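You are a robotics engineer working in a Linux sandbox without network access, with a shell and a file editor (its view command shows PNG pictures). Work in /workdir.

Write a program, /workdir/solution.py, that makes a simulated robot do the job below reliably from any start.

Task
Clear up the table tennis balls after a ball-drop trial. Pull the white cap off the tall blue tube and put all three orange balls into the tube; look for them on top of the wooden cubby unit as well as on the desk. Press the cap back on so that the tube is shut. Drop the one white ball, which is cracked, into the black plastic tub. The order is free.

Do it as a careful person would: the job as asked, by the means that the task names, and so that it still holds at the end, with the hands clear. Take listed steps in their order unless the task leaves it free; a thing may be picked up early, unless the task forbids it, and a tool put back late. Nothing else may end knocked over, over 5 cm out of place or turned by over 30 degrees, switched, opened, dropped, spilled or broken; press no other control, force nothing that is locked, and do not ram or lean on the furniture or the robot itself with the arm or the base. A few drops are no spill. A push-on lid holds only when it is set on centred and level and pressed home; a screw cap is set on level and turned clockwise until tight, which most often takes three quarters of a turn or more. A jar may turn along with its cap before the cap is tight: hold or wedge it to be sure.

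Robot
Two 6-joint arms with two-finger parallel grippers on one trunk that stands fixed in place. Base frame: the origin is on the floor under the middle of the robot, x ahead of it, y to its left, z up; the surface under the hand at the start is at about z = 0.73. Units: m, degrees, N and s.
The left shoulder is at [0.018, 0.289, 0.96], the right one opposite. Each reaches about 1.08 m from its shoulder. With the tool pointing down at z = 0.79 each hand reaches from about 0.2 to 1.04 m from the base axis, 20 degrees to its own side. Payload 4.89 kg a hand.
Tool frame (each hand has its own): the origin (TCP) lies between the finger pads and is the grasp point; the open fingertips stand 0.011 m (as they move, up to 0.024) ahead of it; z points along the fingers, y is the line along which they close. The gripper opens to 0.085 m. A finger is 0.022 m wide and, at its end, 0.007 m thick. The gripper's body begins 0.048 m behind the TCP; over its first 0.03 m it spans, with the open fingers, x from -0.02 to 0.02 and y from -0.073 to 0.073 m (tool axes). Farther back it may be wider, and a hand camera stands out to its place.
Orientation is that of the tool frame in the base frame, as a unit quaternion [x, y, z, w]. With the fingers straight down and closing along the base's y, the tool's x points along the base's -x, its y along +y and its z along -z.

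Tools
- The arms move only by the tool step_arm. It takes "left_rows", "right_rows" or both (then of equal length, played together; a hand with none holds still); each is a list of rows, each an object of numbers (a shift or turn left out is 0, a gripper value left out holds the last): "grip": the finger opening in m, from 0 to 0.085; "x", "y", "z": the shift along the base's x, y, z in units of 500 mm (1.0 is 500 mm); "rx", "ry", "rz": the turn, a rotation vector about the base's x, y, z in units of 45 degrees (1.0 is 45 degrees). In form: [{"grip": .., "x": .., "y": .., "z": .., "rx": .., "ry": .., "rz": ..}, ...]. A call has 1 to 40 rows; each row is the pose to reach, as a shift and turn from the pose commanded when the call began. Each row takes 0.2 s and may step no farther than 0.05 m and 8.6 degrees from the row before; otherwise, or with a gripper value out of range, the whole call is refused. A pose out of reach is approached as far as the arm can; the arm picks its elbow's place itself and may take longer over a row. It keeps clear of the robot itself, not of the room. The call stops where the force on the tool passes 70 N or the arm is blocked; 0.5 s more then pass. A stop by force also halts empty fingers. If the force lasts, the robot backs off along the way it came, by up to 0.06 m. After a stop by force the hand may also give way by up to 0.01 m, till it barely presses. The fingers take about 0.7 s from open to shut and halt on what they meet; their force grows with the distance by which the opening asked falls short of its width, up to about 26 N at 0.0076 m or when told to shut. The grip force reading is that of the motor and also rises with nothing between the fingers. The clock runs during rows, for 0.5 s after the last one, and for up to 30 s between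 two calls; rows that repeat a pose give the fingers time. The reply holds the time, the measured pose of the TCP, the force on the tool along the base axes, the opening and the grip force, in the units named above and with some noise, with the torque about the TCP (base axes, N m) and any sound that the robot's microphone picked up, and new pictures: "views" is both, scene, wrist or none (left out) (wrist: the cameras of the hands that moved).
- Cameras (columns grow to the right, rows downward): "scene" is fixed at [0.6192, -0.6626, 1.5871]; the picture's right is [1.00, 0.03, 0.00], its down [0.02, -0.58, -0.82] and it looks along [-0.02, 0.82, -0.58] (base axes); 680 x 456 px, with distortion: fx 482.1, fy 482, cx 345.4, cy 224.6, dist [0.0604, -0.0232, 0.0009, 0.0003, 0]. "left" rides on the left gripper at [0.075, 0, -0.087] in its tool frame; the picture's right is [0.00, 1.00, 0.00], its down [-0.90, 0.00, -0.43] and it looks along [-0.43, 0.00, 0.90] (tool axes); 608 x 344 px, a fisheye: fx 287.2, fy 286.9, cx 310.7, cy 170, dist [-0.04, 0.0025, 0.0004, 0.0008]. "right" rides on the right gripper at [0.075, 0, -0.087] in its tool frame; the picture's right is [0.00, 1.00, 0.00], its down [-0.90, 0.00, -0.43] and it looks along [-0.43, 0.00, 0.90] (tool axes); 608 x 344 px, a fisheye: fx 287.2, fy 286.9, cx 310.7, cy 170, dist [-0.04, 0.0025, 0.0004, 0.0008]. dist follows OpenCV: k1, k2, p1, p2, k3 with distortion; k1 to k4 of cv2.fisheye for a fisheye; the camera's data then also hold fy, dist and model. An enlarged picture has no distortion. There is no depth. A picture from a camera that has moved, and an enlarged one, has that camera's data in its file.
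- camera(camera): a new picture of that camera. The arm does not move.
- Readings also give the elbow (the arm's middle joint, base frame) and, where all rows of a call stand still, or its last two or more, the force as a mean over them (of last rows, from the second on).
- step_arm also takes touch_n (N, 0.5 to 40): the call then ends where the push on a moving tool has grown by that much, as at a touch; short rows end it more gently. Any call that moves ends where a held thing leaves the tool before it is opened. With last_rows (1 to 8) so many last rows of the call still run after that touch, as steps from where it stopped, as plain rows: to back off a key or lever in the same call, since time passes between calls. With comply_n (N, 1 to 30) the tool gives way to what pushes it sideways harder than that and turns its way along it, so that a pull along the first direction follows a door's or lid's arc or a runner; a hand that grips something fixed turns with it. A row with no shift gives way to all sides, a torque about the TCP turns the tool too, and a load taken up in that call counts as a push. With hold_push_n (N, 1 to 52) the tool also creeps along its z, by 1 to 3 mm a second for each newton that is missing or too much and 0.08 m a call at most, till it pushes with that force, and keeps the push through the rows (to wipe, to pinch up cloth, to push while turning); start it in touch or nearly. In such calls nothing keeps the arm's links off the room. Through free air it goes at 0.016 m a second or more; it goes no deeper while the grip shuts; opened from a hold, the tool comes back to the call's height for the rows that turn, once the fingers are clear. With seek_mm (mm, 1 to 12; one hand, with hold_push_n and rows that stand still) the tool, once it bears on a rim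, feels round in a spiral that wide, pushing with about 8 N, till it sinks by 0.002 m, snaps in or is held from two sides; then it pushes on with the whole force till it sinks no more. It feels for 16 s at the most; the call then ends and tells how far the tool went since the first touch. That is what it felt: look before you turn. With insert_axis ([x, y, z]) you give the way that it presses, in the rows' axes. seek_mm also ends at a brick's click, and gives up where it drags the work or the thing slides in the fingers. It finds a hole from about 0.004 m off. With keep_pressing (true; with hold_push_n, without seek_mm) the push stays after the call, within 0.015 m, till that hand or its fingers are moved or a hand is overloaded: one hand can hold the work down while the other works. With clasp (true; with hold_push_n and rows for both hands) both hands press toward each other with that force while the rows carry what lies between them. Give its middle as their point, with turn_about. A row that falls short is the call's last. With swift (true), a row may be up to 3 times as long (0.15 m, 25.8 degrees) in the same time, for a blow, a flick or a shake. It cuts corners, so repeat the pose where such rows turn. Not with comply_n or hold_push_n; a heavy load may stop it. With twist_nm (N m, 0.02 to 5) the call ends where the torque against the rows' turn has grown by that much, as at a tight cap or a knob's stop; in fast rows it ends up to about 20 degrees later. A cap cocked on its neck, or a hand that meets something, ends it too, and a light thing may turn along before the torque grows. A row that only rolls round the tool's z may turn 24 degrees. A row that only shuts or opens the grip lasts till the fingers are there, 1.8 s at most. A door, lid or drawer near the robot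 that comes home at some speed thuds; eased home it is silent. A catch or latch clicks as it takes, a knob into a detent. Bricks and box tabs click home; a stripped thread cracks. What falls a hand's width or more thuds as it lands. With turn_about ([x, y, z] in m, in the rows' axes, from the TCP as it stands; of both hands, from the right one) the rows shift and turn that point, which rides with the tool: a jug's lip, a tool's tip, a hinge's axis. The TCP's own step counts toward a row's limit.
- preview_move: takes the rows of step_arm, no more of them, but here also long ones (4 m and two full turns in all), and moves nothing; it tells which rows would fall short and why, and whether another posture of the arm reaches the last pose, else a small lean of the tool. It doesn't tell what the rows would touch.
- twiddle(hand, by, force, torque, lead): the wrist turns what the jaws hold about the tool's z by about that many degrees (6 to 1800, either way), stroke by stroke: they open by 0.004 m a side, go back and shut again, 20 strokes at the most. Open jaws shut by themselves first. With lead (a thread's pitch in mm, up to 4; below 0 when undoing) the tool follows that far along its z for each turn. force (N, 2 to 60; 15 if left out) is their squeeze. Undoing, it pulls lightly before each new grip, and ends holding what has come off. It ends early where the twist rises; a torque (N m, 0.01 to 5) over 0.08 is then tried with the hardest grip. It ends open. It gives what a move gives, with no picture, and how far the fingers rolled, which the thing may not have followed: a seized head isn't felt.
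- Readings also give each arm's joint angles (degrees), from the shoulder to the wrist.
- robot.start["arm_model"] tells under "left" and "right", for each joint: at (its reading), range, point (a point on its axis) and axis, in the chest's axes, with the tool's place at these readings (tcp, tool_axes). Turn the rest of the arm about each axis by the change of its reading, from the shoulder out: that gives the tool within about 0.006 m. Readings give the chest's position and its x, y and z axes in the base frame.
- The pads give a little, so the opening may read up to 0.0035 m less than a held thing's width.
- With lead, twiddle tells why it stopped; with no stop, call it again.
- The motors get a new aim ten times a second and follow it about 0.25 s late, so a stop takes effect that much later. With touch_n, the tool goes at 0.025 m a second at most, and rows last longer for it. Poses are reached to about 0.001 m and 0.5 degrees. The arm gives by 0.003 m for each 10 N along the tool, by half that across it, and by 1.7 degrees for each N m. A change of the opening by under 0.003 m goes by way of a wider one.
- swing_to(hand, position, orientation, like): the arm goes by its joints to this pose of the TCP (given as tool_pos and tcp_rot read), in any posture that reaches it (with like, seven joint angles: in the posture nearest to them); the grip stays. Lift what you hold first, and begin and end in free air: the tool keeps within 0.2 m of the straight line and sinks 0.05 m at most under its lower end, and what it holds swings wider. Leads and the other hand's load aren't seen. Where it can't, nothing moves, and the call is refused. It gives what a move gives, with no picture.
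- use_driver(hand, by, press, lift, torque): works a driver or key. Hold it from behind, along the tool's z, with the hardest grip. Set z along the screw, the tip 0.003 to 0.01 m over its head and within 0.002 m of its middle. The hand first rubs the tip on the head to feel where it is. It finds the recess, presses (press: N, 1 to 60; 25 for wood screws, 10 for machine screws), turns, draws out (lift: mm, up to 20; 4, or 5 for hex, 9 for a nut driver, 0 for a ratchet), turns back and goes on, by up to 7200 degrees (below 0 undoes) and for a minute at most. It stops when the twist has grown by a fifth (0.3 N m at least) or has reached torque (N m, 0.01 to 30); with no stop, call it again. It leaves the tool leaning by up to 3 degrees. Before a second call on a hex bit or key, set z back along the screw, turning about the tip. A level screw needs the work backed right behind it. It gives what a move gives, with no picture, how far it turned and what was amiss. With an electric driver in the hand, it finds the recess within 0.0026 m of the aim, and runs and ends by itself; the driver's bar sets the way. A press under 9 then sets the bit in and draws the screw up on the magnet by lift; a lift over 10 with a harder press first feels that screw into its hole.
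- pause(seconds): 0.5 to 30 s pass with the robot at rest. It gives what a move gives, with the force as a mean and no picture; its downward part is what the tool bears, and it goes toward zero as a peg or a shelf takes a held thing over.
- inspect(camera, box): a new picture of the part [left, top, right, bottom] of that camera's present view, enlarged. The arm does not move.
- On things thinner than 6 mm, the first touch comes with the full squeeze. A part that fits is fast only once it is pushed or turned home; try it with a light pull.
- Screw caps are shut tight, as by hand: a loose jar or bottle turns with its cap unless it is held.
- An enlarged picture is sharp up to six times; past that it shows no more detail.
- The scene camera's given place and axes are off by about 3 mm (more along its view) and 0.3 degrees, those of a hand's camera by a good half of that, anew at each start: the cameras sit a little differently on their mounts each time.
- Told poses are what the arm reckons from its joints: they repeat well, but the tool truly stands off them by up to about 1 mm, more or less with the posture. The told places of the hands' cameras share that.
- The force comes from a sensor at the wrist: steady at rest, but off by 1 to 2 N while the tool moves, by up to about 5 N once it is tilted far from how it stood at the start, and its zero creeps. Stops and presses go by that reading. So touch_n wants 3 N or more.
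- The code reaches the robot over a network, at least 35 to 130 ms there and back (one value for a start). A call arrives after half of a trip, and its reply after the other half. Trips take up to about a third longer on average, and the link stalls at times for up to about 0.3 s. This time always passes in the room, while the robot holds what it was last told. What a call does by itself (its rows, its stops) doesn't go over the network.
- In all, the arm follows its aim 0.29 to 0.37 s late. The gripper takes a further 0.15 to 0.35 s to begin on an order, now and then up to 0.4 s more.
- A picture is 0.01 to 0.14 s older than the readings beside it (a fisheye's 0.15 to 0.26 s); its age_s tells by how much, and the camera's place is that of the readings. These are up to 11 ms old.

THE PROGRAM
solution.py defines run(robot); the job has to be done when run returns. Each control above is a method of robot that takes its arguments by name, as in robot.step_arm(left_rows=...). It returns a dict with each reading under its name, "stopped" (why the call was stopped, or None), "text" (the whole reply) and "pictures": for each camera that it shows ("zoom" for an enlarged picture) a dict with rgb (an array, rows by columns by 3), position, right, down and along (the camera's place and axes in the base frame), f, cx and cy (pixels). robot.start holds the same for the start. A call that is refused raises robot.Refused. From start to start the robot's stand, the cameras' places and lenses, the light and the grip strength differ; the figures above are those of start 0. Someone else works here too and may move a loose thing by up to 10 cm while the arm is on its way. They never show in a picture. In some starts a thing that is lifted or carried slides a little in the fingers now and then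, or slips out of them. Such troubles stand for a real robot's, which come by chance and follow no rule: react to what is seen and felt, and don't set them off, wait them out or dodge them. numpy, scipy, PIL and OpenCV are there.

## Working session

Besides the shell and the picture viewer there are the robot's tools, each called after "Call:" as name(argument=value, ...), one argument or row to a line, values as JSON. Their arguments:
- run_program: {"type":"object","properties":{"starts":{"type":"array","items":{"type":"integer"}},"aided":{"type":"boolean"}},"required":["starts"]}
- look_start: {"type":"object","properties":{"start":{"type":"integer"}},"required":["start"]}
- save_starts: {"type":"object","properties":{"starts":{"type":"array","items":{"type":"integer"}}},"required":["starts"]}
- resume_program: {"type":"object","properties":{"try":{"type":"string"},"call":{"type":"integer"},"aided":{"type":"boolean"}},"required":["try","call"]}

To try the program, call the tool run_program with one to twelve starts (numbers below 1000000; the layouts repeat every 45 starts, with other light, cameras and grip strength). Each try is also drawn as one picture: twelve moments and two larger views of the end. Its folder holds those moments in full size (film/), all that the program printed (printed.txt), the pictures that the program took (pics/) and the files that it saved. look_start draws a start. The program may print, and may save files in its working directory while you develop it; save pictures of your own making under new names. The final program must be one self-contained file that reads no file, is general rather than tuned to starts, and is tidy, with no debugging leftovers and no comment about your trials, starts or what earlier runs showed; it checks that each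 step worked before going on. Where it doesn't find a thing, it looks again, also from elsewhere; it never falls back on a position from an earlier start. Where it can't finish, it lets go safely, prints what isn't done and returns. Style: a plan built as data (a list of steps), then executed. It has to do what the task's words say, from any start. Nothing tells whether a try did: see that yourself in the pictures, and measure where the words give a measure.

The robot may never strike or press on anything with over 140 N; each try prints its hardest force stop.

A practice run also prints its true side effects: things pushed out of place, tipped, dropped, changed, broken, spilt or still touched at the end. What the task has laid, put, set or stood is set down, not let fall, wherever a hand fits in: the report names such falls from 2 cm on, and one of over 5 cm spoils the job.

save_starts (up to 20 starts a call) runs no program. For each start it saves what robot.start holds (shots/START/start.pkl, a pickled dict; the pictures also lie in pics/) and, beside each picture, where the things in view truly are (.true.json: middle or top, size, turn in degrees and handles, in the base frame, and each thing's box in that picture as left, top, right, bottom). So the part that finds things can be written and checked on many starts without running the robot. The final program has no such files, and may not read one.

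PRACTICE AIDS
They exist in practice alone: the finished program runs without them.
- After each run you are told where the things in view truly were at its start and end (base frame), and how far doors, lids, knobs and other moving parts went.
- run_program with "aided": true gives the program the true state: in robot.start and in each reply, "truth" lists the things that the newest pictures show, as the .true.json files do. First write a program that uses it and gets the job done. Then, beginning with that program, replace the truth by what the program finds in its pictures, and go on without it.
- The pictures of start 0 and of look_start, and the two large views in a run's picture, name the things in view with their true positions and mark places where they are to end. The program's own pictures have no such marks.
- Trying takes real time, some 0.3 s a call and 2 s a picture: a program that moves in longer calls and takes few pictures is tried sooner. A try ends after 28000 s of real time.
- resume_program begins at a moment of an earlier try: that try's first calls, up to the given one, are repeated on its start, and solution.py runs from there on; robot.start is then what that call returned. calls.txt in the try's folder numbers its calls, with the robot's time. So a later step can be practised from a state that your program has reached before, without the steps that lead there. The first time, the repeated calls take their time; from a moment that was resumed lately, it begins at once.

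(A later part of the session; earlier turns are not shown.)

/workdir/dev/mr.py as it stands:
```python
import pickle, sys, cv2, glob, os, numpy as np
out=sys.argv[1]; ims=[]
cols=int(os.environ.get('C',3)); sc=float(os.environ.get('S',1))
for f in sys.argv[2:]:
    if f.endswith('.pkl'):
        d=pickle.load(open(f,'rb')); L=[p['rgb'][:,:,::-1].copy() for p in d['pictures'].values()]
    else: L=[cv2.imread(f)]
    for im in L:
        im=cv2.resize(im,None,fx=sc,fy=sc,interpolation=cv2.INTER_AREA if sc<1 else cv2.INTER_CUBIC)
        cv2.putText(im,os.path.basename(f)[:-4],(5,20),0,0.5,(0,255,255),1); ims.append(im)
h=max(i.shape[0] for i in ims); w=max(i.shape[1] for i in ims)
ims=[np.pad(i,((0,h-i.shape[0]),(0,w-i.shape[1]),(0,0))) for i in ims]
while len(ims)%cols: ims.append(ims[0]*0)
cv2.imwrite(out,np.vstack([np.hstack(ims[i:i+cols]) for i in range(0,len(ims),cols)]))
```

View /workdir/dev/m1.png

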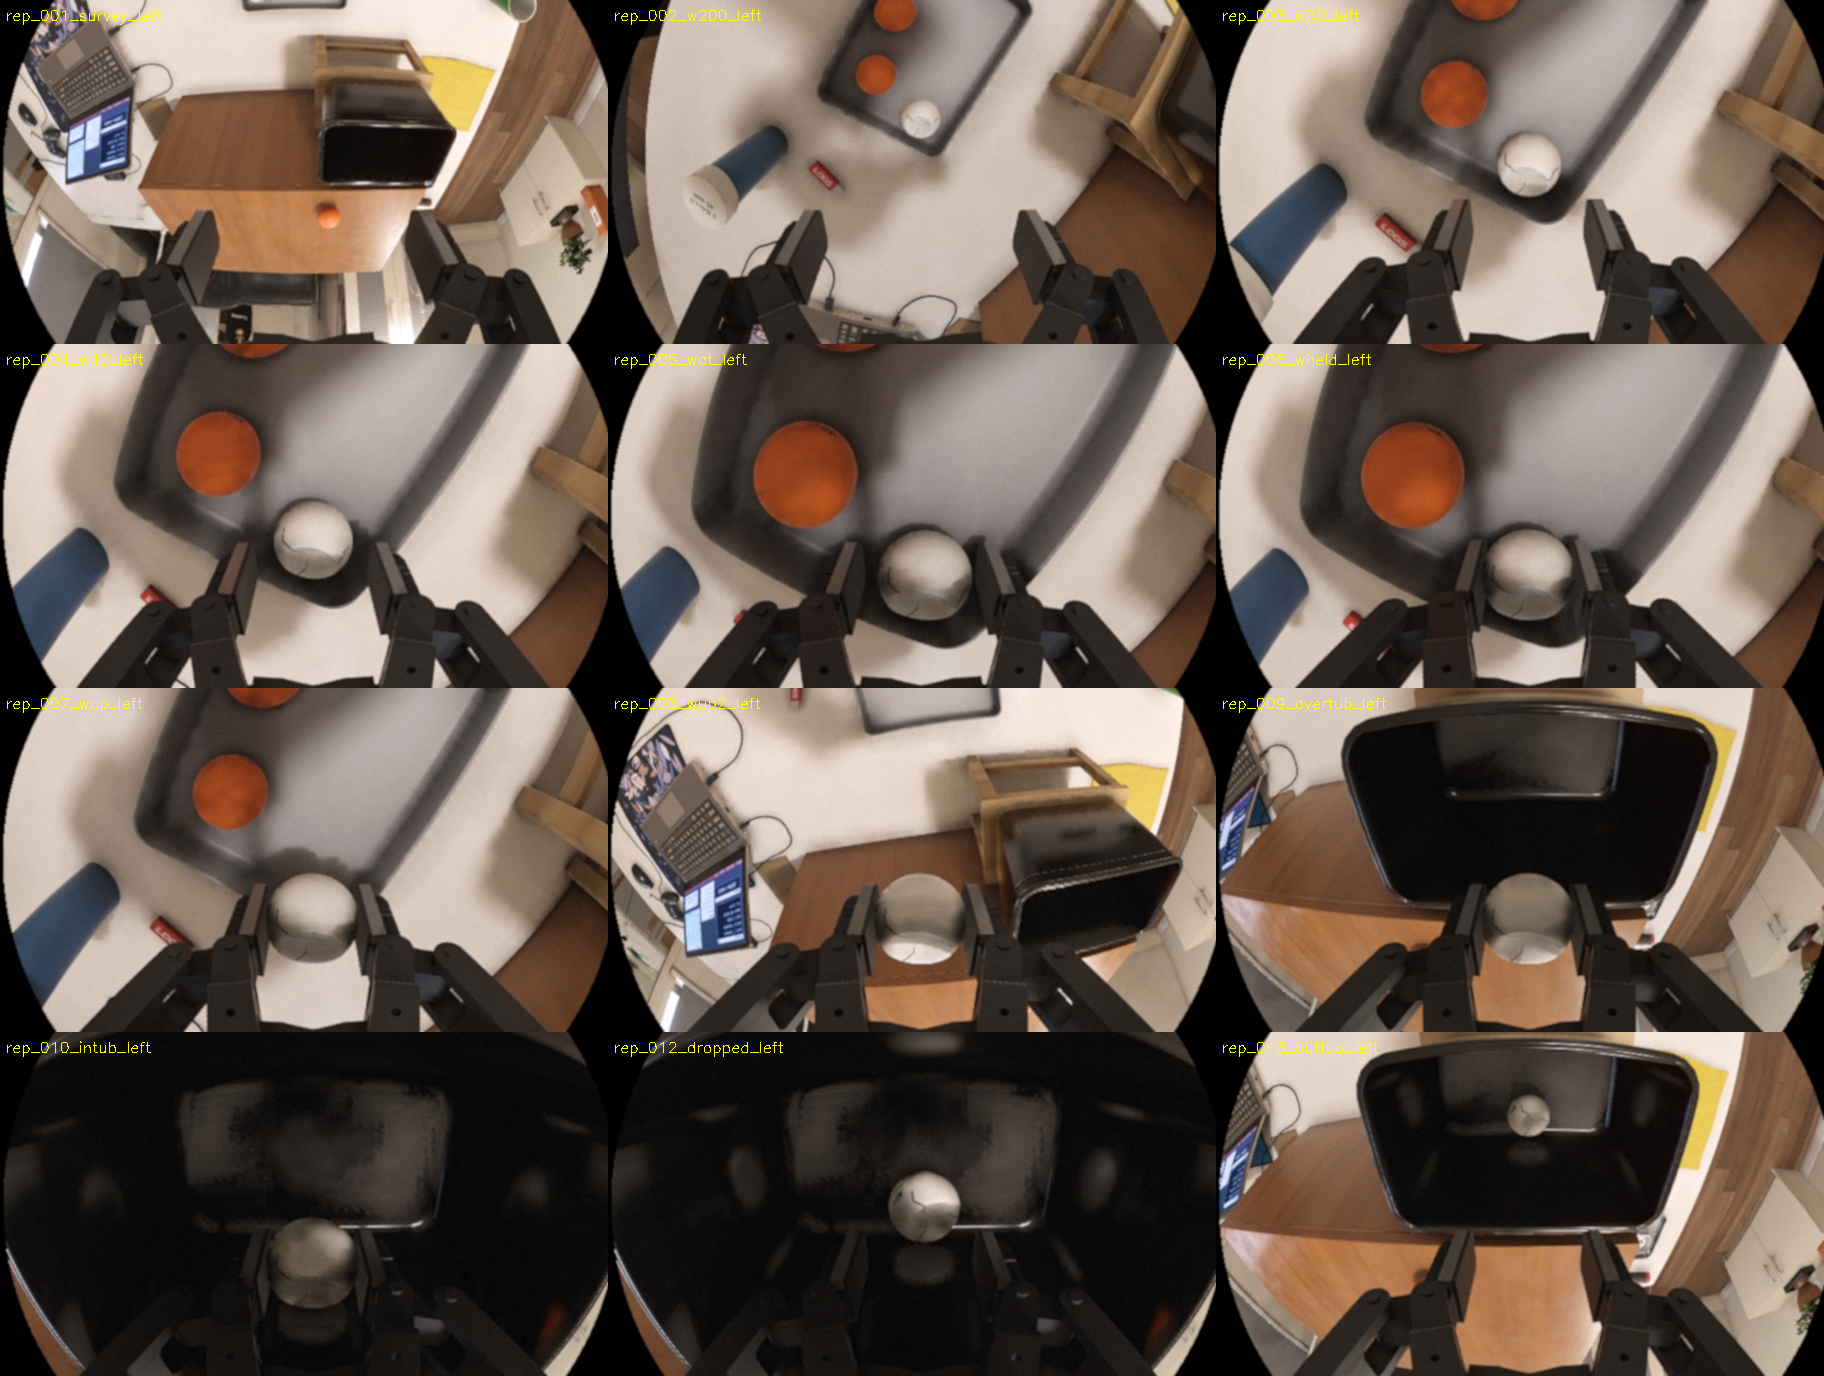

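```bash
cd /workdir; python3 dev/mr.py dev/m1.png $(ls runs/004_start1/rep_0{21,22,23,26,27,39,40,41,43,44,45,14}*.pkl); python3 - <<'E'
import pickle
d=pickle.load(open('/workdir/runs/004_start1/rep_044_peek_left.pkl','rb'))
for t in d['truth']:
    if t['name'] in('wooden riser','ball tray','ball tube'): print(t)
print(d.keys())
E
grep setdown runs/004_start1/printed.txt | cut -c150-600
```

```text
{'name': 'ball tube', 'centre': [0.5, -0.07, 0.798], 'size': [0.049, 0.049, 0.135], 'yaw': -180.0, 'tilt': 0, 'foot_top_z': [0.73, 0.865]}
{'name': 'ball tray', 'centre': [0.632, 0.126, 0.746], 'size': [0.15, 0.2, 0.032], 'yaw': -180.0, 'tilt': 0, 'foot_top_z': [0.73, 0.762]}
dict_keys(['stopped', 'text', 'taken', 'truth', 'pictures'])
9] stop stopped in row 7 (left hand): the force on the tool changed by as much as was asked; the commanded pose now lies on the row's line, as far along as the tool got left joints allow a turn about the tool's z of: [150.0, -190.0]|stopped in row 7 (left hand): the force on the tool changed by as much as was asked; the commanded pose now lies on the row's line, as far along as the tool got
```

View /workdir/dev/m1.png

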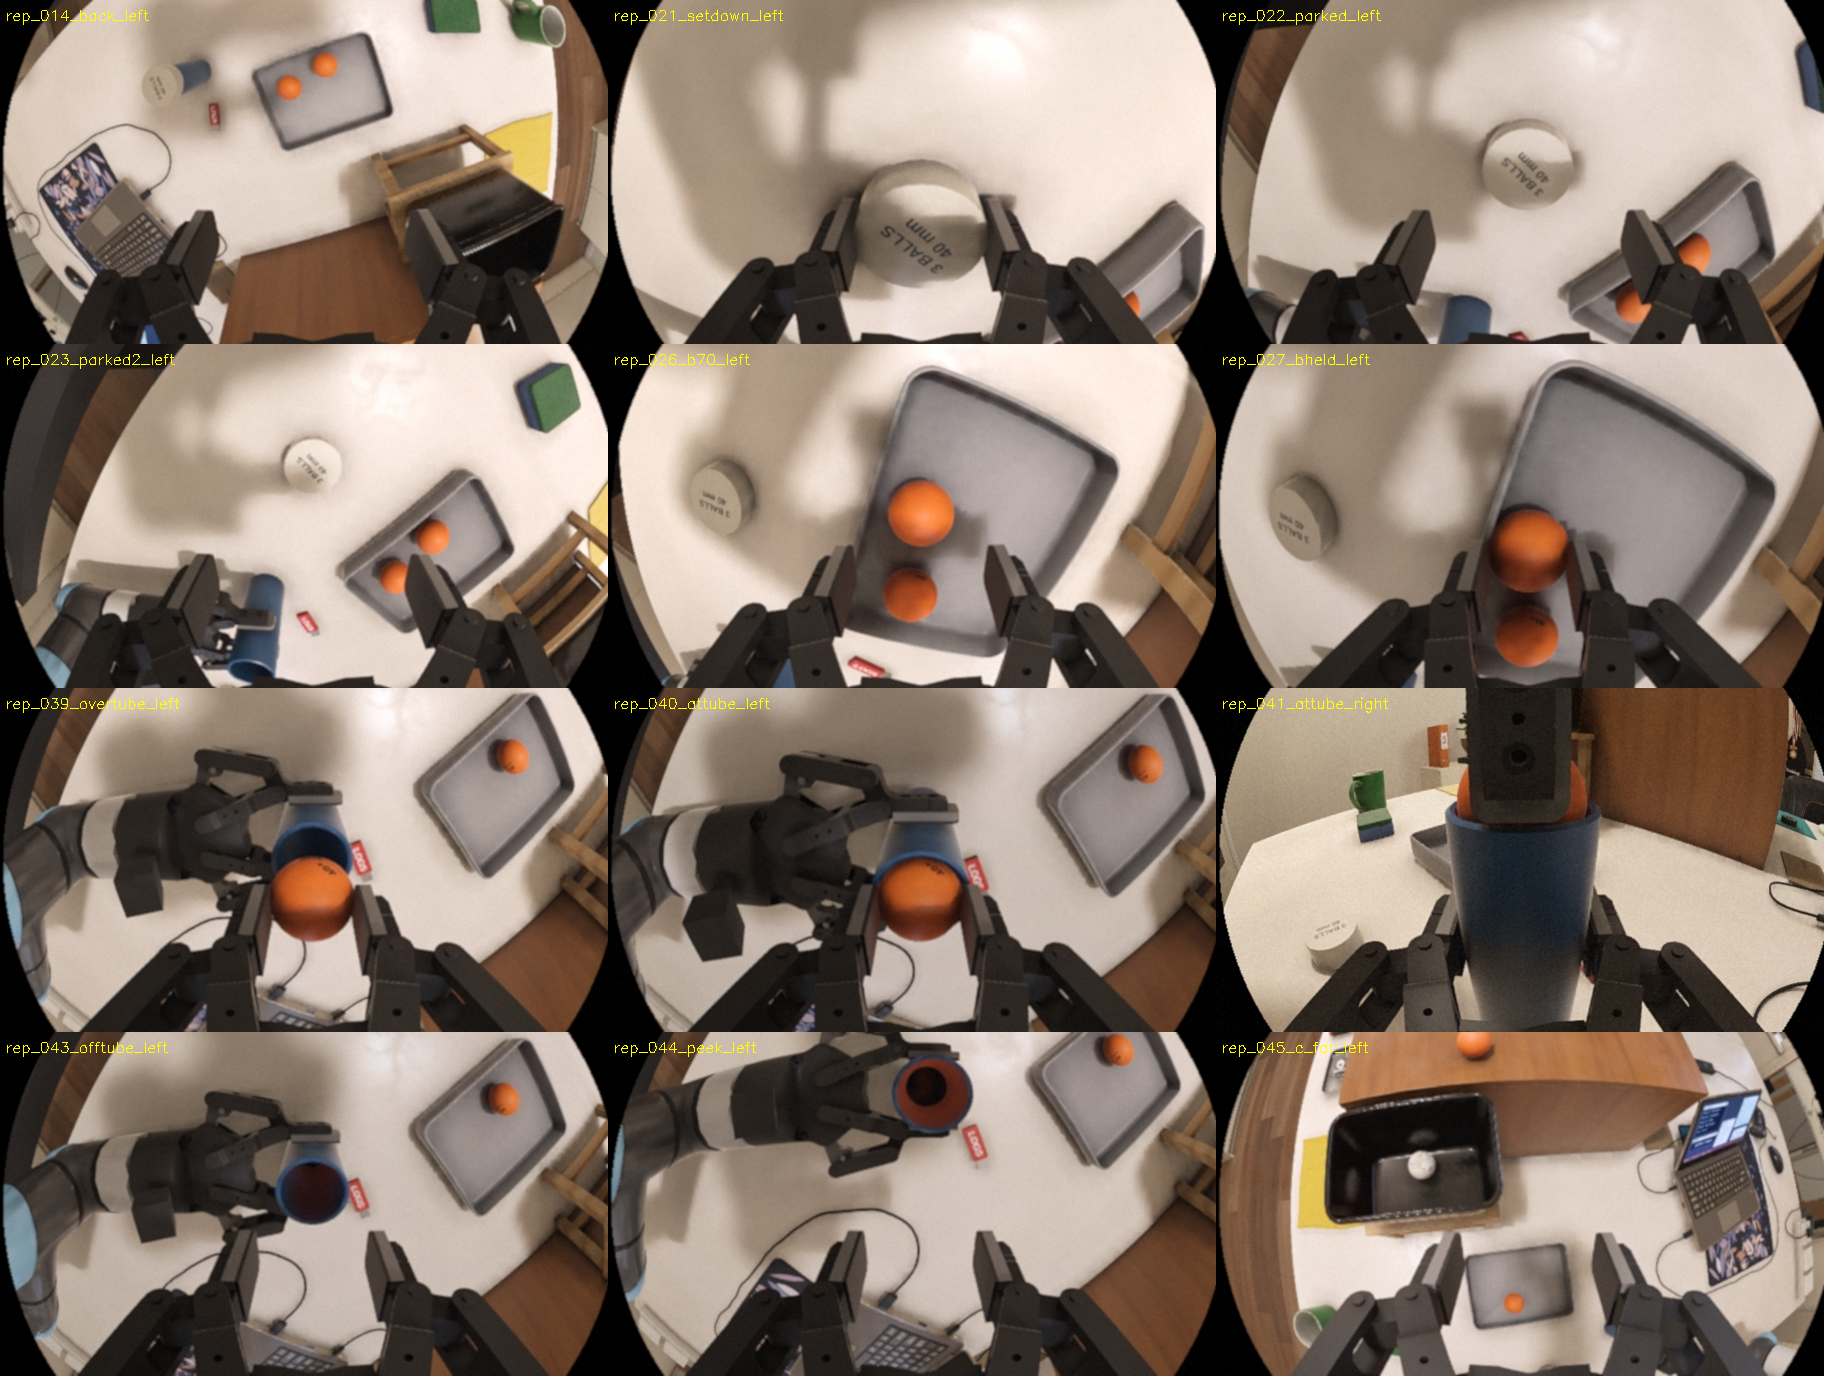

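```bash
cd /workdir; mkdir -p src; cat > src/a_head.py <<'E'
"""Clear up the table tennis balls.

The left hand drops the cracked white ball into the tub. The right hand then holds
the tube from the side while the left pulls the cap off, stands it on the desk,
fetches the three orange balls and presses the cap back on. Every place is measured
in the pictures, and measured again from close by just before it is used.
"""
from dataclasses import dataclass, field

import cv2
import numpy as np
from scipy import ndimage
from scipy.optimize import least_squares
from scipy.spatial.transform import Rotation

# Sizes of the things, in metres.
DESK_Z = 0.73
BALL_R = 0.020
TUBE_R, TUBE_H = 0.0245, 0.135
CAP_R, CAP_H = 0.028, 0.022
CAP_SEAT = 0.127                    # lower edge of the shut cap over the tube's foot
TRAY_SIZE = (0.150, 0.200, 0.032)
TUB_SIZE = (0.136, 0.204, 0.136)

UP = np.array([0.0, 0.0, 1.0])


class Trouble(Exception):
    """A step cannot be finished."""


def unit(v):
    return v / np.linalg.norm(v, axis=-1, keepdims=True)


def gap(a, b):
    """Level distance between two points."""
    return float(np.hypot(a[0] - b[0], a[1] - b[1]))


def level(degrees):
    """Level unit vector with this heading."""
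    return np.array([np.cos(np.radians(degrees)), np.sin(np.radians(degrees)), 0.0])


def at_height(point, z):
    return np.array([point[0], point[1], z])


E
cat > src/c_arm.py <<'E'
# ---------------------------------------------------------------------------
# Arms
# ---------------------------------------------------------------------------

def attitude(heading, tilt=0.0, camera_over=False):
    """The tool leaning from straight down toward a heading, its fingers closing level."""
    return (Rotation.from_euler("ZY", [heading, -tilt], degrees=True)
            * Rotation.from_quat([0, 1, 0, 0])
            * Rotation.from_euler("z", 180 * camera_over, degrees=True))


class Arm:
    """One arm: its readings, its kinematics and its moves."""

    JOINTS = [0, 1, 3, 4, 5, 6]
    UPRIGHT = (20, 30, 0, 80, 110, 90, 0)       # posture for working from above
    SIDEWAYS = (0, 30, 0, 140, 80, -50, 0)      # posture with the hand level, camera on top

    def __init__(self, robot, hand, readings):
        self.robot, self.hand, self.readings = robot, hand, readings
        self.model = robot.start["arm_model"][hand]
        self.chest = np.array(robot.start["chest position"])
        self.limits = np.array(self.model["range"], float)
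        self.base = self.chest + self.model["point"][0]

    @property
    def pos(self):
        return np.array(self.readings[self.hand + "_tool_pos"])

    @property
    def rot(self):
        return Rotation.from_quat(self.readings[self.hand + "_tcp_rot"])

    @property
    def joints(self):
        return np.array(self.readings[self.hand + "_joint angles"], float)

    @property
    def opening(self):
        return self.readings[self.hand + "_opening"]

    @property
    def force(self):
        return np.array(self.readings[self.hand + "_contact_force"])

    def bearing(self, point):
        """Heading of a point as seen from this arm's base."""
        return float(np.degrees(np.arctan2(point[1] - self.base[1], point[0] - self.base[0])))

    def forward(self, joints):
        """Tool position and rotation matrix, and each joint's point and axis."""
        turn, shift, points, axes = np.eye(3), self.chest, [], []
        for i in self.JOINTS:
            point, axis = np.array(self.model["point"][i]), unit(np.array(self.model["axis"][i]))
            points.append(turn @ point + shift)
            axes.append(turn @ axis)
            own = cv2.Rodrigues(axis * np.radians(joints[i] - self.model["at"][i]))[0]
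            shift, turn = shift + turn @ (point - own @ point), turn @ own
        return (turn @ self.model["tcp"] + shift, turn @ np.array(self.model["tool_axes"]).T,
                np.array(points), np.array(axes))

    def solve(self, pos, rot, posture=UPRIGHT, margin=8.0):
        """Joint angles near a posture that reach a pose with room to spare, or None."""
        joints, goal = np.array(posture, float), rot.as_matrix()
        spin = goal.T @ self.forward(joints)[1]
        joints[6] += np.degrees(np.arctan2(spin[1, 0], spin[0, 0])) * -np.sign(
            np.dot(self.model["axis"][6], self.model["tool_axes"][2]))
        for _ in range(40):
            now, turn, points, axes = self.forward(joints)
            error = np.r_[pos - now, 0.3 * Rotation.from_matrix(goal @ turn.T).as_rotvec()]
            if np.linalg.norm(error) < 3e-4:
                joints[6] = (joints[6] + 180) % 360 - 180
                room = np.minimum(joints - self.limits[:, 0], self.limits[:, 1] - joints)
                return joints if room[self.JOINTS].min() >= margin else None
            jacobian = np.hstack([np.cross(axes, now - points), 0.3 * axes]).T
            step = np.degrees(np.linalg.solve(jacobian.T @ jacobian + 1e-4 * np.eye(6),
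                                              jacobian.T @ error))
            joints[self.JOINTS] += step * min(1.0, 20 / np.abs(step).max())
        return None

    def call(self, control, **arguments):
        reply = getattr(self.robot, control)(**arguments)
        self.readings.update({k: v for k, v in reply.items() if k != "pictures"})
        return reply

    def play(self, rows, **options):
        return self.call("step_arm", **{self.hand + "_rows": rows}, **options)

    def _leg(self, start, end, stride):
        """Poses along a straight leg; a large turn goes the way that the joints allow."""
        (p0, r0), (p1, r1) = start, end
        turn = (r1 * r0.inv()).as_rotvec()
        stops = [r0, r1]
        if np.linalg.norm(turn) > np.radians(20):
            q0, q1 = self.solve(p0, r0, margin=-5), self.solve(p1, r1, margin=0)
            if q0 is not None and q1 is not None and self.joints[5] > 0:
                stops[1:1] = [Rotation.from_matrix(self.forward(q0 + (q1 - q0) * s)[1])
                              for s in (0.25, 0.5, 0.75)]
        turns = [(b * a.inv()).as_rotvec() for a, b in zip(stops, stops[1:])]
        widest = np.degrees(max(np.linalg.norm(t) for t in turns)) * len(turns)
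        count = max(1, int(np.ceil(max(np.linalg.norm(p1 - p0) / stride, widest / 8))))
        poses = []
        for share in np.arange(1, count + 1) / count:
            i = min(int(share * len(turns)), len(turns) - 1)
            poses.append((p0 + (p1 - p0) * share,
                          Rotation.from_rotvec(turns[i] * (share * len(turns) - i)) * stops[i]))
        return poses

    def follow(self, waypoints, grip=None, stride=0.04, **options):
        """Go through (position, rotation) waypoints. Returns why it stopped, or None."""
        poses, last = [], (self.pos, self.rot)
        for pos, rot in waypoints:
            end = (np.array(pos, float), last[1] if rot is None else rot)
            poses += self._leg(last, end, stride)
            last = end
        origin = (self.pos, self.rot)
        while poses:
            rows = []
            for pos, rot in poses[:40]:
                turn = (rot * origin[1].inv()).as_rotvec(degrees=True)
                if np.linalg.norm(turn) > 170:
                    break
                values = np.r_[(pos - origin[0]) / 0.5, turn / 45]
                rows.append(dict(zip(("x", "y", "z", "rx", "ry", "rz"), map(float, values))))
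                if grip is not None:
                    rows[-1]["grip"] = float(grip)
            stopped = self.play(rows, **options)["stopped"]
            if stopped:
                return stopped
            origin, poses = poses[len(rows) - 1], poses[len(rows):]
        return None

    def move(self, pos, rot=None, **options):
        return self.follow([(pos, rot)], **options)

    def grip(self, opening):
        self.play([{"grip": float(opening)}])

    def swing(self, pos, rot, posture):
        joints = self.solve(pos, rot, posture, margin=2)
        like = posture if joints is None else joints
        self.call("swing_to", hand=self.hand, position=[float(v) for v in pos],
                  orientation=[float(v) for v in rot.as_quat()], like=[float(v) for v in like])


E
cat > dev/log.py <<'E'
import pickle as _pk, time as _time
np.set_printoptions(precision=4,suppress=True,linewidth=200)
class Logged:
    """dev wrapper: saves pictures with truth and prints calls"""
    def __init__(s,r):
        s.r=r; s.start=r.start; s.Refused=r.Refused; s.n=0; s.truth=r.start.get('truth'); s.tag=''; s.state={k:v for k,v in r.start.items() if k!='pictures'}; s.prev={}
    def __getattr__(s,name):
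        def call(**kw):
            rep=getattr(s.r,name)(**kw); s.n+=1
            s.state.update({k:v for k,v in rep.items() if k!='pictures'})
            if rep.get('truth'):
                s.truth=rep['truth']
            if rep.get('pictures'):
                d=dict(s.state); d['pictures']=rep['pictures']; d.pop('arm_model',None)
                _pk.dump(d,open('rep_%03d_%s_%s.pkl'%(s.n,s.tag,'+'.join(rep['pictures'])),'wb'))
                if rep.get('truth'):
                    k={}; out=[]
                    for t in rep['truth']:
                        nm={'table tennis ball':'O','cracked ball':'W','ball tube':'tube','ball tube cap':'cap','plastic tub':'tub','ball tray':'tray'}.get(t['name'])
                        if not nm: continue
                        k[nm]=k.get(nm,0)+1; key=nm+(str(k[nm]) if nm=='O' else ''); v=(tuple(t['centre']),t['tilt'] if nm in('cap','tube','tub') else 0)
                        if s.prev.get(key)!=v: out.append('%s=%s%s'%(key,list(v[0]),' tilt %d'%v[1] if v[1] else '')); s.prev[key]=v
                    if out: print('   #%d truth'%s.n,' '.join(out))
            if 'clock' in rep and name!='camera':
                h=kw.get('hand') or ('left' if 'left_rows' in kw else 'right' if 'right_rows' in kw else 'left')
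                extra='|'.join(x for x in rep['text'].split('\n') if x and not x.startswith(('left_','right_','chest','clock','left joints','right joints','stopped')))
                print('   #%d %s %s %s t%.0f p%s F%s o%.4f g%.0f q6 %.0f %s %s'%(s.n,s.tag,name[:4],h[0],rep['clock'],rep[h+'_tool_pos'],rep[h+'_contact_force'],rep[h+'_opening'],rep[h+'_gripper_force'],rep[h+'_joint angles'][6],('STOP '+rep['stopped'][:110]) if rep['stopped'] else '',extra[:250]))
            return rep
        return call
E
cat > dev/e3.py <<'E'
def run(robot):
    robot=Logged(robot); rd=dict(robot.start); L=Arm(robot,'left',rd); Rr=Arm(robot,'right',rd)
    A=lambda *a: np.array(a,float)
    def look(c,tag): robot.tag=tag; robot.camera(camera=c)
    def pos(name,near=None):
        c=[np.array(t['centre']) for t in robot.truth if t['name']==name]
        return c[0] if near is None else min(c,key=lambda p:np.linalg.norm(p-near))
    def tru(name): return [t for t in robot.truth if t['name']==name]
    def best_heading(ball):
        tr=tru('ball tray'); others=[np.array(t['centre']) for t in robot.truth if t['name'] in('table tennis ball','cracked ball') and np.linalg.norm(np.array(t['centre'])-ball)>0.01]
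        best=None
        for h in range(-110,71,5):
            P=ball+attitude(h).apply([[x,y,0] for x in(-.011,.011) for y in(-.039,.039)]); c=0.012
            if tr:
                Q=Rotation.from_euler('z',-tr[0]['yaw'],degrees=True).apply(P-tr[0]['centre'])
                c=min(c,np.abs(np.min(A(.072,.097)-np.abs(Q[:,:2]),axis=1)).min() if gap(ball,tr[0]['centre'])>.13 else np.min(A(.072,.097)-np.abs(Q[:,:2])))
            for o in others: c=min(c,np.linalg.norm(P-o,axis=1).min()-0.02)
            c-=abs(h+25)*2e-5
            if best is None or c>best[0]: best=(c,h)
        print('heading',best); return best[1]
    def pick(name,ball):
        high=ball[2]>0.9
        for attempt in range(4):
            if high:
                rot=None
                for tilt in (35,45,55,65):
                    for off in (25,35,15,45):
                        r=attitude(L.bearing(ball)+off,tilt,True); q=L.solve(ball,r)
                        if q is not None and q[3]>25 and rot is None: rot=r; print('tilt',tilt,off,q)
                if rot is None: print('unreachable'); return False
                ax=rot.apply(UP)
                if attempt==0: L.follow([(at_height(L.pos,1.12),None),(ball-0.25*ax,rot)],grip=0.06); look('left','c250')
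            else: rot=attitude(-25); ax=-UP
            L.move(ball-0.16*ax,rot,grip=0.052); look('left','b160'); ball=pos(name,ball)
            if not high: rot=attitude(best_heading(ball))
            L.move(ball-0.06*ax,rot); look('left','b60'); b2=pos(name,ball)
            if gap(b2,ball)>0.004: ball=b2; continue
            L.move(ball-0.04*ax,rot)
            if L.move(ball-0.010*ax,rot,stride=0.005,touch_n=4): L.move(ball-0.06*ax); continue
            L.grip(0.032); look('left','bheld')
            L.move(L.pos+0.05*UP,stride=0.02); look('left','bup')
            if L.opening>0.036: return True
            ball=pos(name,ball)
    tube=pos('ball tube'); tub=pos('plastic tub'); white=pos('cracked ball')
    balls=sorted([np.array(t['centre']) for t in tru('table tennis ball')],key=lambda p:p[0])
    L.move([0.60,0.15,1.28],attitude(0,15)); look('left','survey'); look('scene','survey')
    pick('cracked ball',white)
    L.follow([(at_height(L.pos,1.0),None),([tub[0]-0.15,tub[1]-0.03,1.12],attitude(0,15)),([tub[0]-0.0,tub[1],1.12],attitude(0,15))]); look('left','overtub'); tub=pos('plastic tub')
    L.move([tub[0]+0.01,tub[1],1.06],attitude(0,0))
    L.move([tub[0]+0.01,tub[1],0.968],stride=0.01,touch_n=4); look('left','intub'); L.grip(0.05)
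    L.follow([([tub[0]+0.01,tub[1],1.06],None),([tub[0],tub[1],1.12],attitude(0,15))]); look('left','outtub')
    L.move([0.58,0.1,1.12],attitude(-20),grip=0.085); look('left','back'); tube=pos('ball tube')
    hd=Rr.bearing(tube)+8; u=level(hd); g=at_height(tube,0.815); fr=attitude(hd,90,True)
    Rr.swing(g-0.10*u+0.17*UP,fr,Arm.SIDEWAYS); look('right','high'); g[:2]=pos('ball tube')[:2]
    for k in range(3):
        Rr.move(g-0.07*u,fr); look('right','pre'); t2=pos('ball tube')
        if gap(t2,g)<0.003: break
        Rr.move(Rr.pos-0.03*u+0.1*UP); g[:2]=t2[:2]; Rr.move(g-0.09*u+0.1*UP)
    Rr.move(g,fr,stride=0.01); look('right','around'); Rr.grip(0.040); look('right','held'); tube=pos('ball tube')
    lf=attitude(hd-90)
    L.move(at_height(tube,0.95),lf); look('left','overcap')
    L.move(at_height(tube,0.88),lf,stride=0.015)
    L.grip(0.047); look('left','capheld'); look('right','capheld')
    L.move(at_height(tube,0.897),lf,stride=0.004); look('right','pulled'); look('left','pulled')
    park=A(tube[0]-0.08,tube[1]+0.17,0)
    L.follow([(park+0.90*UP,lf),(park+0.775*UP,lf)]); look('left','carry')
    L.move(park+0.745*UP,lf,stride=0.003,touch_n=4); look('left','setdown'); zc=L.pos[2]
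    L.grip(0.085); L.move(park+0.82*UP,lf); look('left','parked'); L.move(park+0.92*UP,lf)
    for ball in balls:
        pick('table tennis ball',ball)
        if L.pos[2]>1: L.follow([([0.68,0.05,1.12],None),(at_height(tube,1.0),lf),(at_height(tube,0.93),lf)])
        else: L.follow([(at_height(L.pos,0.92),None),(at_height(tube,0.92),lf)])
        look('left','overtube')
        L.move(at_height(tube,0.891),lf,stride=0.008); look('right','attube')
        L.grip(0.05)
        L.follow([(at_height(tube,0.93),lf),(at_height(tube,0.93)+0.075*level(hd-90),lf)]); look('left','peek')
    L.move(park+0.92*UP,lf,grip=0.085); look('left','tocap'); cap=pos('ball tube cap')
    L.move(cap+0.07*UP,lf); look('left','tocap2'); cap=pos('ball tube cap')
    L.move(cap+0.04*UP,lf)
    L.move(at_height(cap,zc),lf,stride=0.005,touch_n=5)
    L.grip(0.047); look('left','capheld2')
    L.follow([(at_height(cap,0.90),lf),(at_height(tube,0.90),lf)]); L.move(at_height(tube,0.895),lf); look('left','capover'); look('right','capover')
    L.move(at_height(tube,0.875),lf,stride=0.002,touch_n=5); look('right','captouch')
    L.play([{}]*8,hold_push_n=20); look('right','pressed')
    L.grip(0.085); L.move(at_height(tube,0.98),lf); look('right','shut')
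    Rr.grip(0.085); Rr.move(g-0.09*u,fr,stride=0.02); look('right','end')
E
cat src/a_head.py src/c_arm.py dev/log.py dev/e3.py > solution.py
```

```text
(no output)
```

Call:
run_program(
  starts=[3],
  aided=true,
)

```text
start 3: the program ran to its end; ended at 138 s after 123 calls; force stops 0; side effects: none; picture: runs/005_start3/film.png
truly, at the start (base frame, m): ball tube middle [0.55, -0.12, 0.797], turned -180.0 degrees; table tennis ball middle [0.992, 0.13, 1.046], turned 44.0 degrees; table tennis ball middle [0.62, 0.085, 0.754], turned -15.0 degrees; table tennis ball middle [0.635, 0.02, 0.754], turned 179.0 degrees; cracked ball middle [0.696, 0.003, 0.751], turned -83.0 degrees; plastic tub middle [0.867, 0.212, 0.956], turned -180.0 degrees
truly, at the end (base frame, m): ball tube middle [0.55, -0.119, 0.797], turned -179.0 degrees; plastic tub middle [0.867, 0.212, 0.956], turned -180.0 degrees; ball tube cap middle [0.55, -0.119, 0.868], turned -179.0 degrees; usb stick middle [0.636, -0.125, 0.734], turned -110.0 degrees; gamepad plug middle [0.723, -0.361, 0.742], turned 13.0 degrees; ball tray middle [0.66, 0.07, 0.746], turned -180.0 degrees; round laptop jack middle [0.842, -0.336, 0.742], turned 13.0 degrees
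truly, parts that move: space bar slides from 0 (shut) to 1 (open) mm: -0 at the start, -0 to -0 on the way, -0 at the end
19, 0.797] O3=[0.551, -0.118, 0.794]
   #93 bheld step l t103 p[0.9866, 0.1291, 1.1037] F[0.8, 2.7, 0.3] o0.0394 g35 q6 -163  
   #94 truth tube=[0.55, -0.119, 0.798] O1=[0.992, 0.13, 1.095]
   #95 bup step l t109 p[0.5498, -0.1193, 0.9305] F[0.2, -0.7, 0.5] o0.0394 g34 q6 -14  
   #96 truth tube=[0.55, -0.119, 0.797] O1=[0.55, -0.119, 0.921] O3=[0.551, -0.119, 0.794]
   #97 overtube step l t111 p[0.5503, -0.1185, 0.8909] F[0.4, -0.4, 1.0] o0.0394 g35 q6 -13  
   #98 truth tube=[0.55, -0.119, 0.798] O1=[0.55, -0.118, 0.881] O3=[0.551, -0.118, 0.794]
   #99 attube step l t112 p[0.5503, -0.1185, 0.891] F[0.6, -0.4, 1.2] o0.0503 g0 q6 -13  
   #100 attube step l t114 p[0.5971, -0.1773, 0.9295] F[0.8, 0.2, 0.0] o0.0503 g0 q6 -12  
   #101 truth O1=[0.549, -0.12, 0.834] O3=[0.551, -0.119, 0.794]
   #102 peek step l t116 p[0.4705, 0.0512, 0.9203] F[0.9, -0.7, -0.2] o0.0853 g0 q6 -23  
   #103 truth O1=[0.549, -0.119, 0.834]
   #104 tocap step l t117 p[0.4702, 0.0508, 0.8114] F[-0.1, -0.3, 0.3] o0.0853 g0 q6 -23  
   #105 truth O1=[0.549, -0.12, 0.834]
   #106 tocap2 step l t118 p[0.4694, 0.0513, 0.7811] F[0.4, -0.9, 1.1] o0.0853 g0 q6 -22  
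   #107 tocap2 step l t120 p[0.4706, 0.0509, 0.7528] F[0.5, -0.6, 0.5] o0.0853 g0 q6 -23  
   #108 tocap2 step l t123 p[0.4706, 0.0509, 0.7528] F[-0.1, 0.2, 0.9] o0.0561 g36 q6 -23  
   #109 truth tube=[0.55, -0.119, 0.797] cap=[0.471, 0.051, 0.741] tilt 1
   #110 capheld2 step l t125 p[0.5495, -0.1194, 0.9] F[0.0, -0.4, 0.1] o0.0561 g36 q6 -13  
   #111 capheld2 step l t126 p[0.5504, -0.1185, 0.8949] F[0.4, 0.2, 0.6] o0.0561 g36 q6 -13  
   #112 truth cap=[0.551, -0.119, 0.883] tilt 1
   #114 capover step l t129 p[0.5505, -0.1188, 0.8811] F[-0.5, -0.5, 1.7] o0.0561 g37 q6 -13 STOP stopped in row 10 (left hand): the force on the tool changed by as much as was asked; the commanded pose now l 
   #115 truth O1=[0.549, -0.119, 0.834] cap=[0.551, -0.119, 0.869]
   #116 captouch step l t131 p[0.5503, -0.1196, 0.8792] F[-1.8, 2.2, 18.5] o0.0561 g36 q6 -13  heard: snap
   #117 truth O1=[0.549, -0.12, 0.834] cap=[0.551, -0.119, 0.868]
   #118 pressed step l t134 p[0.5502, -0.1194, 0.8794] F[0.5, -0.1, 0.5] o0.0853 g0 q6 -13  
   #119 pressed step l t135 p[0.5495, -0.1188, 0.9706] F[0.5, 0.3, -0.9] o0.0853 g0 q6 -13  
   #120 truth cap=[0.55, -0.119, 0.868]
   #121 shut step r t137 p[0.5495, -0.1198, 0.8149] F[-1.4, -0.7, -2.5] o0.0853 g0 q6 0  
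   #122 shut step r t138 p[0.4809, -0.1772, 0.8148] F[-1.2, -0.8, -2.2] o0.0853 g0 q6 0
```

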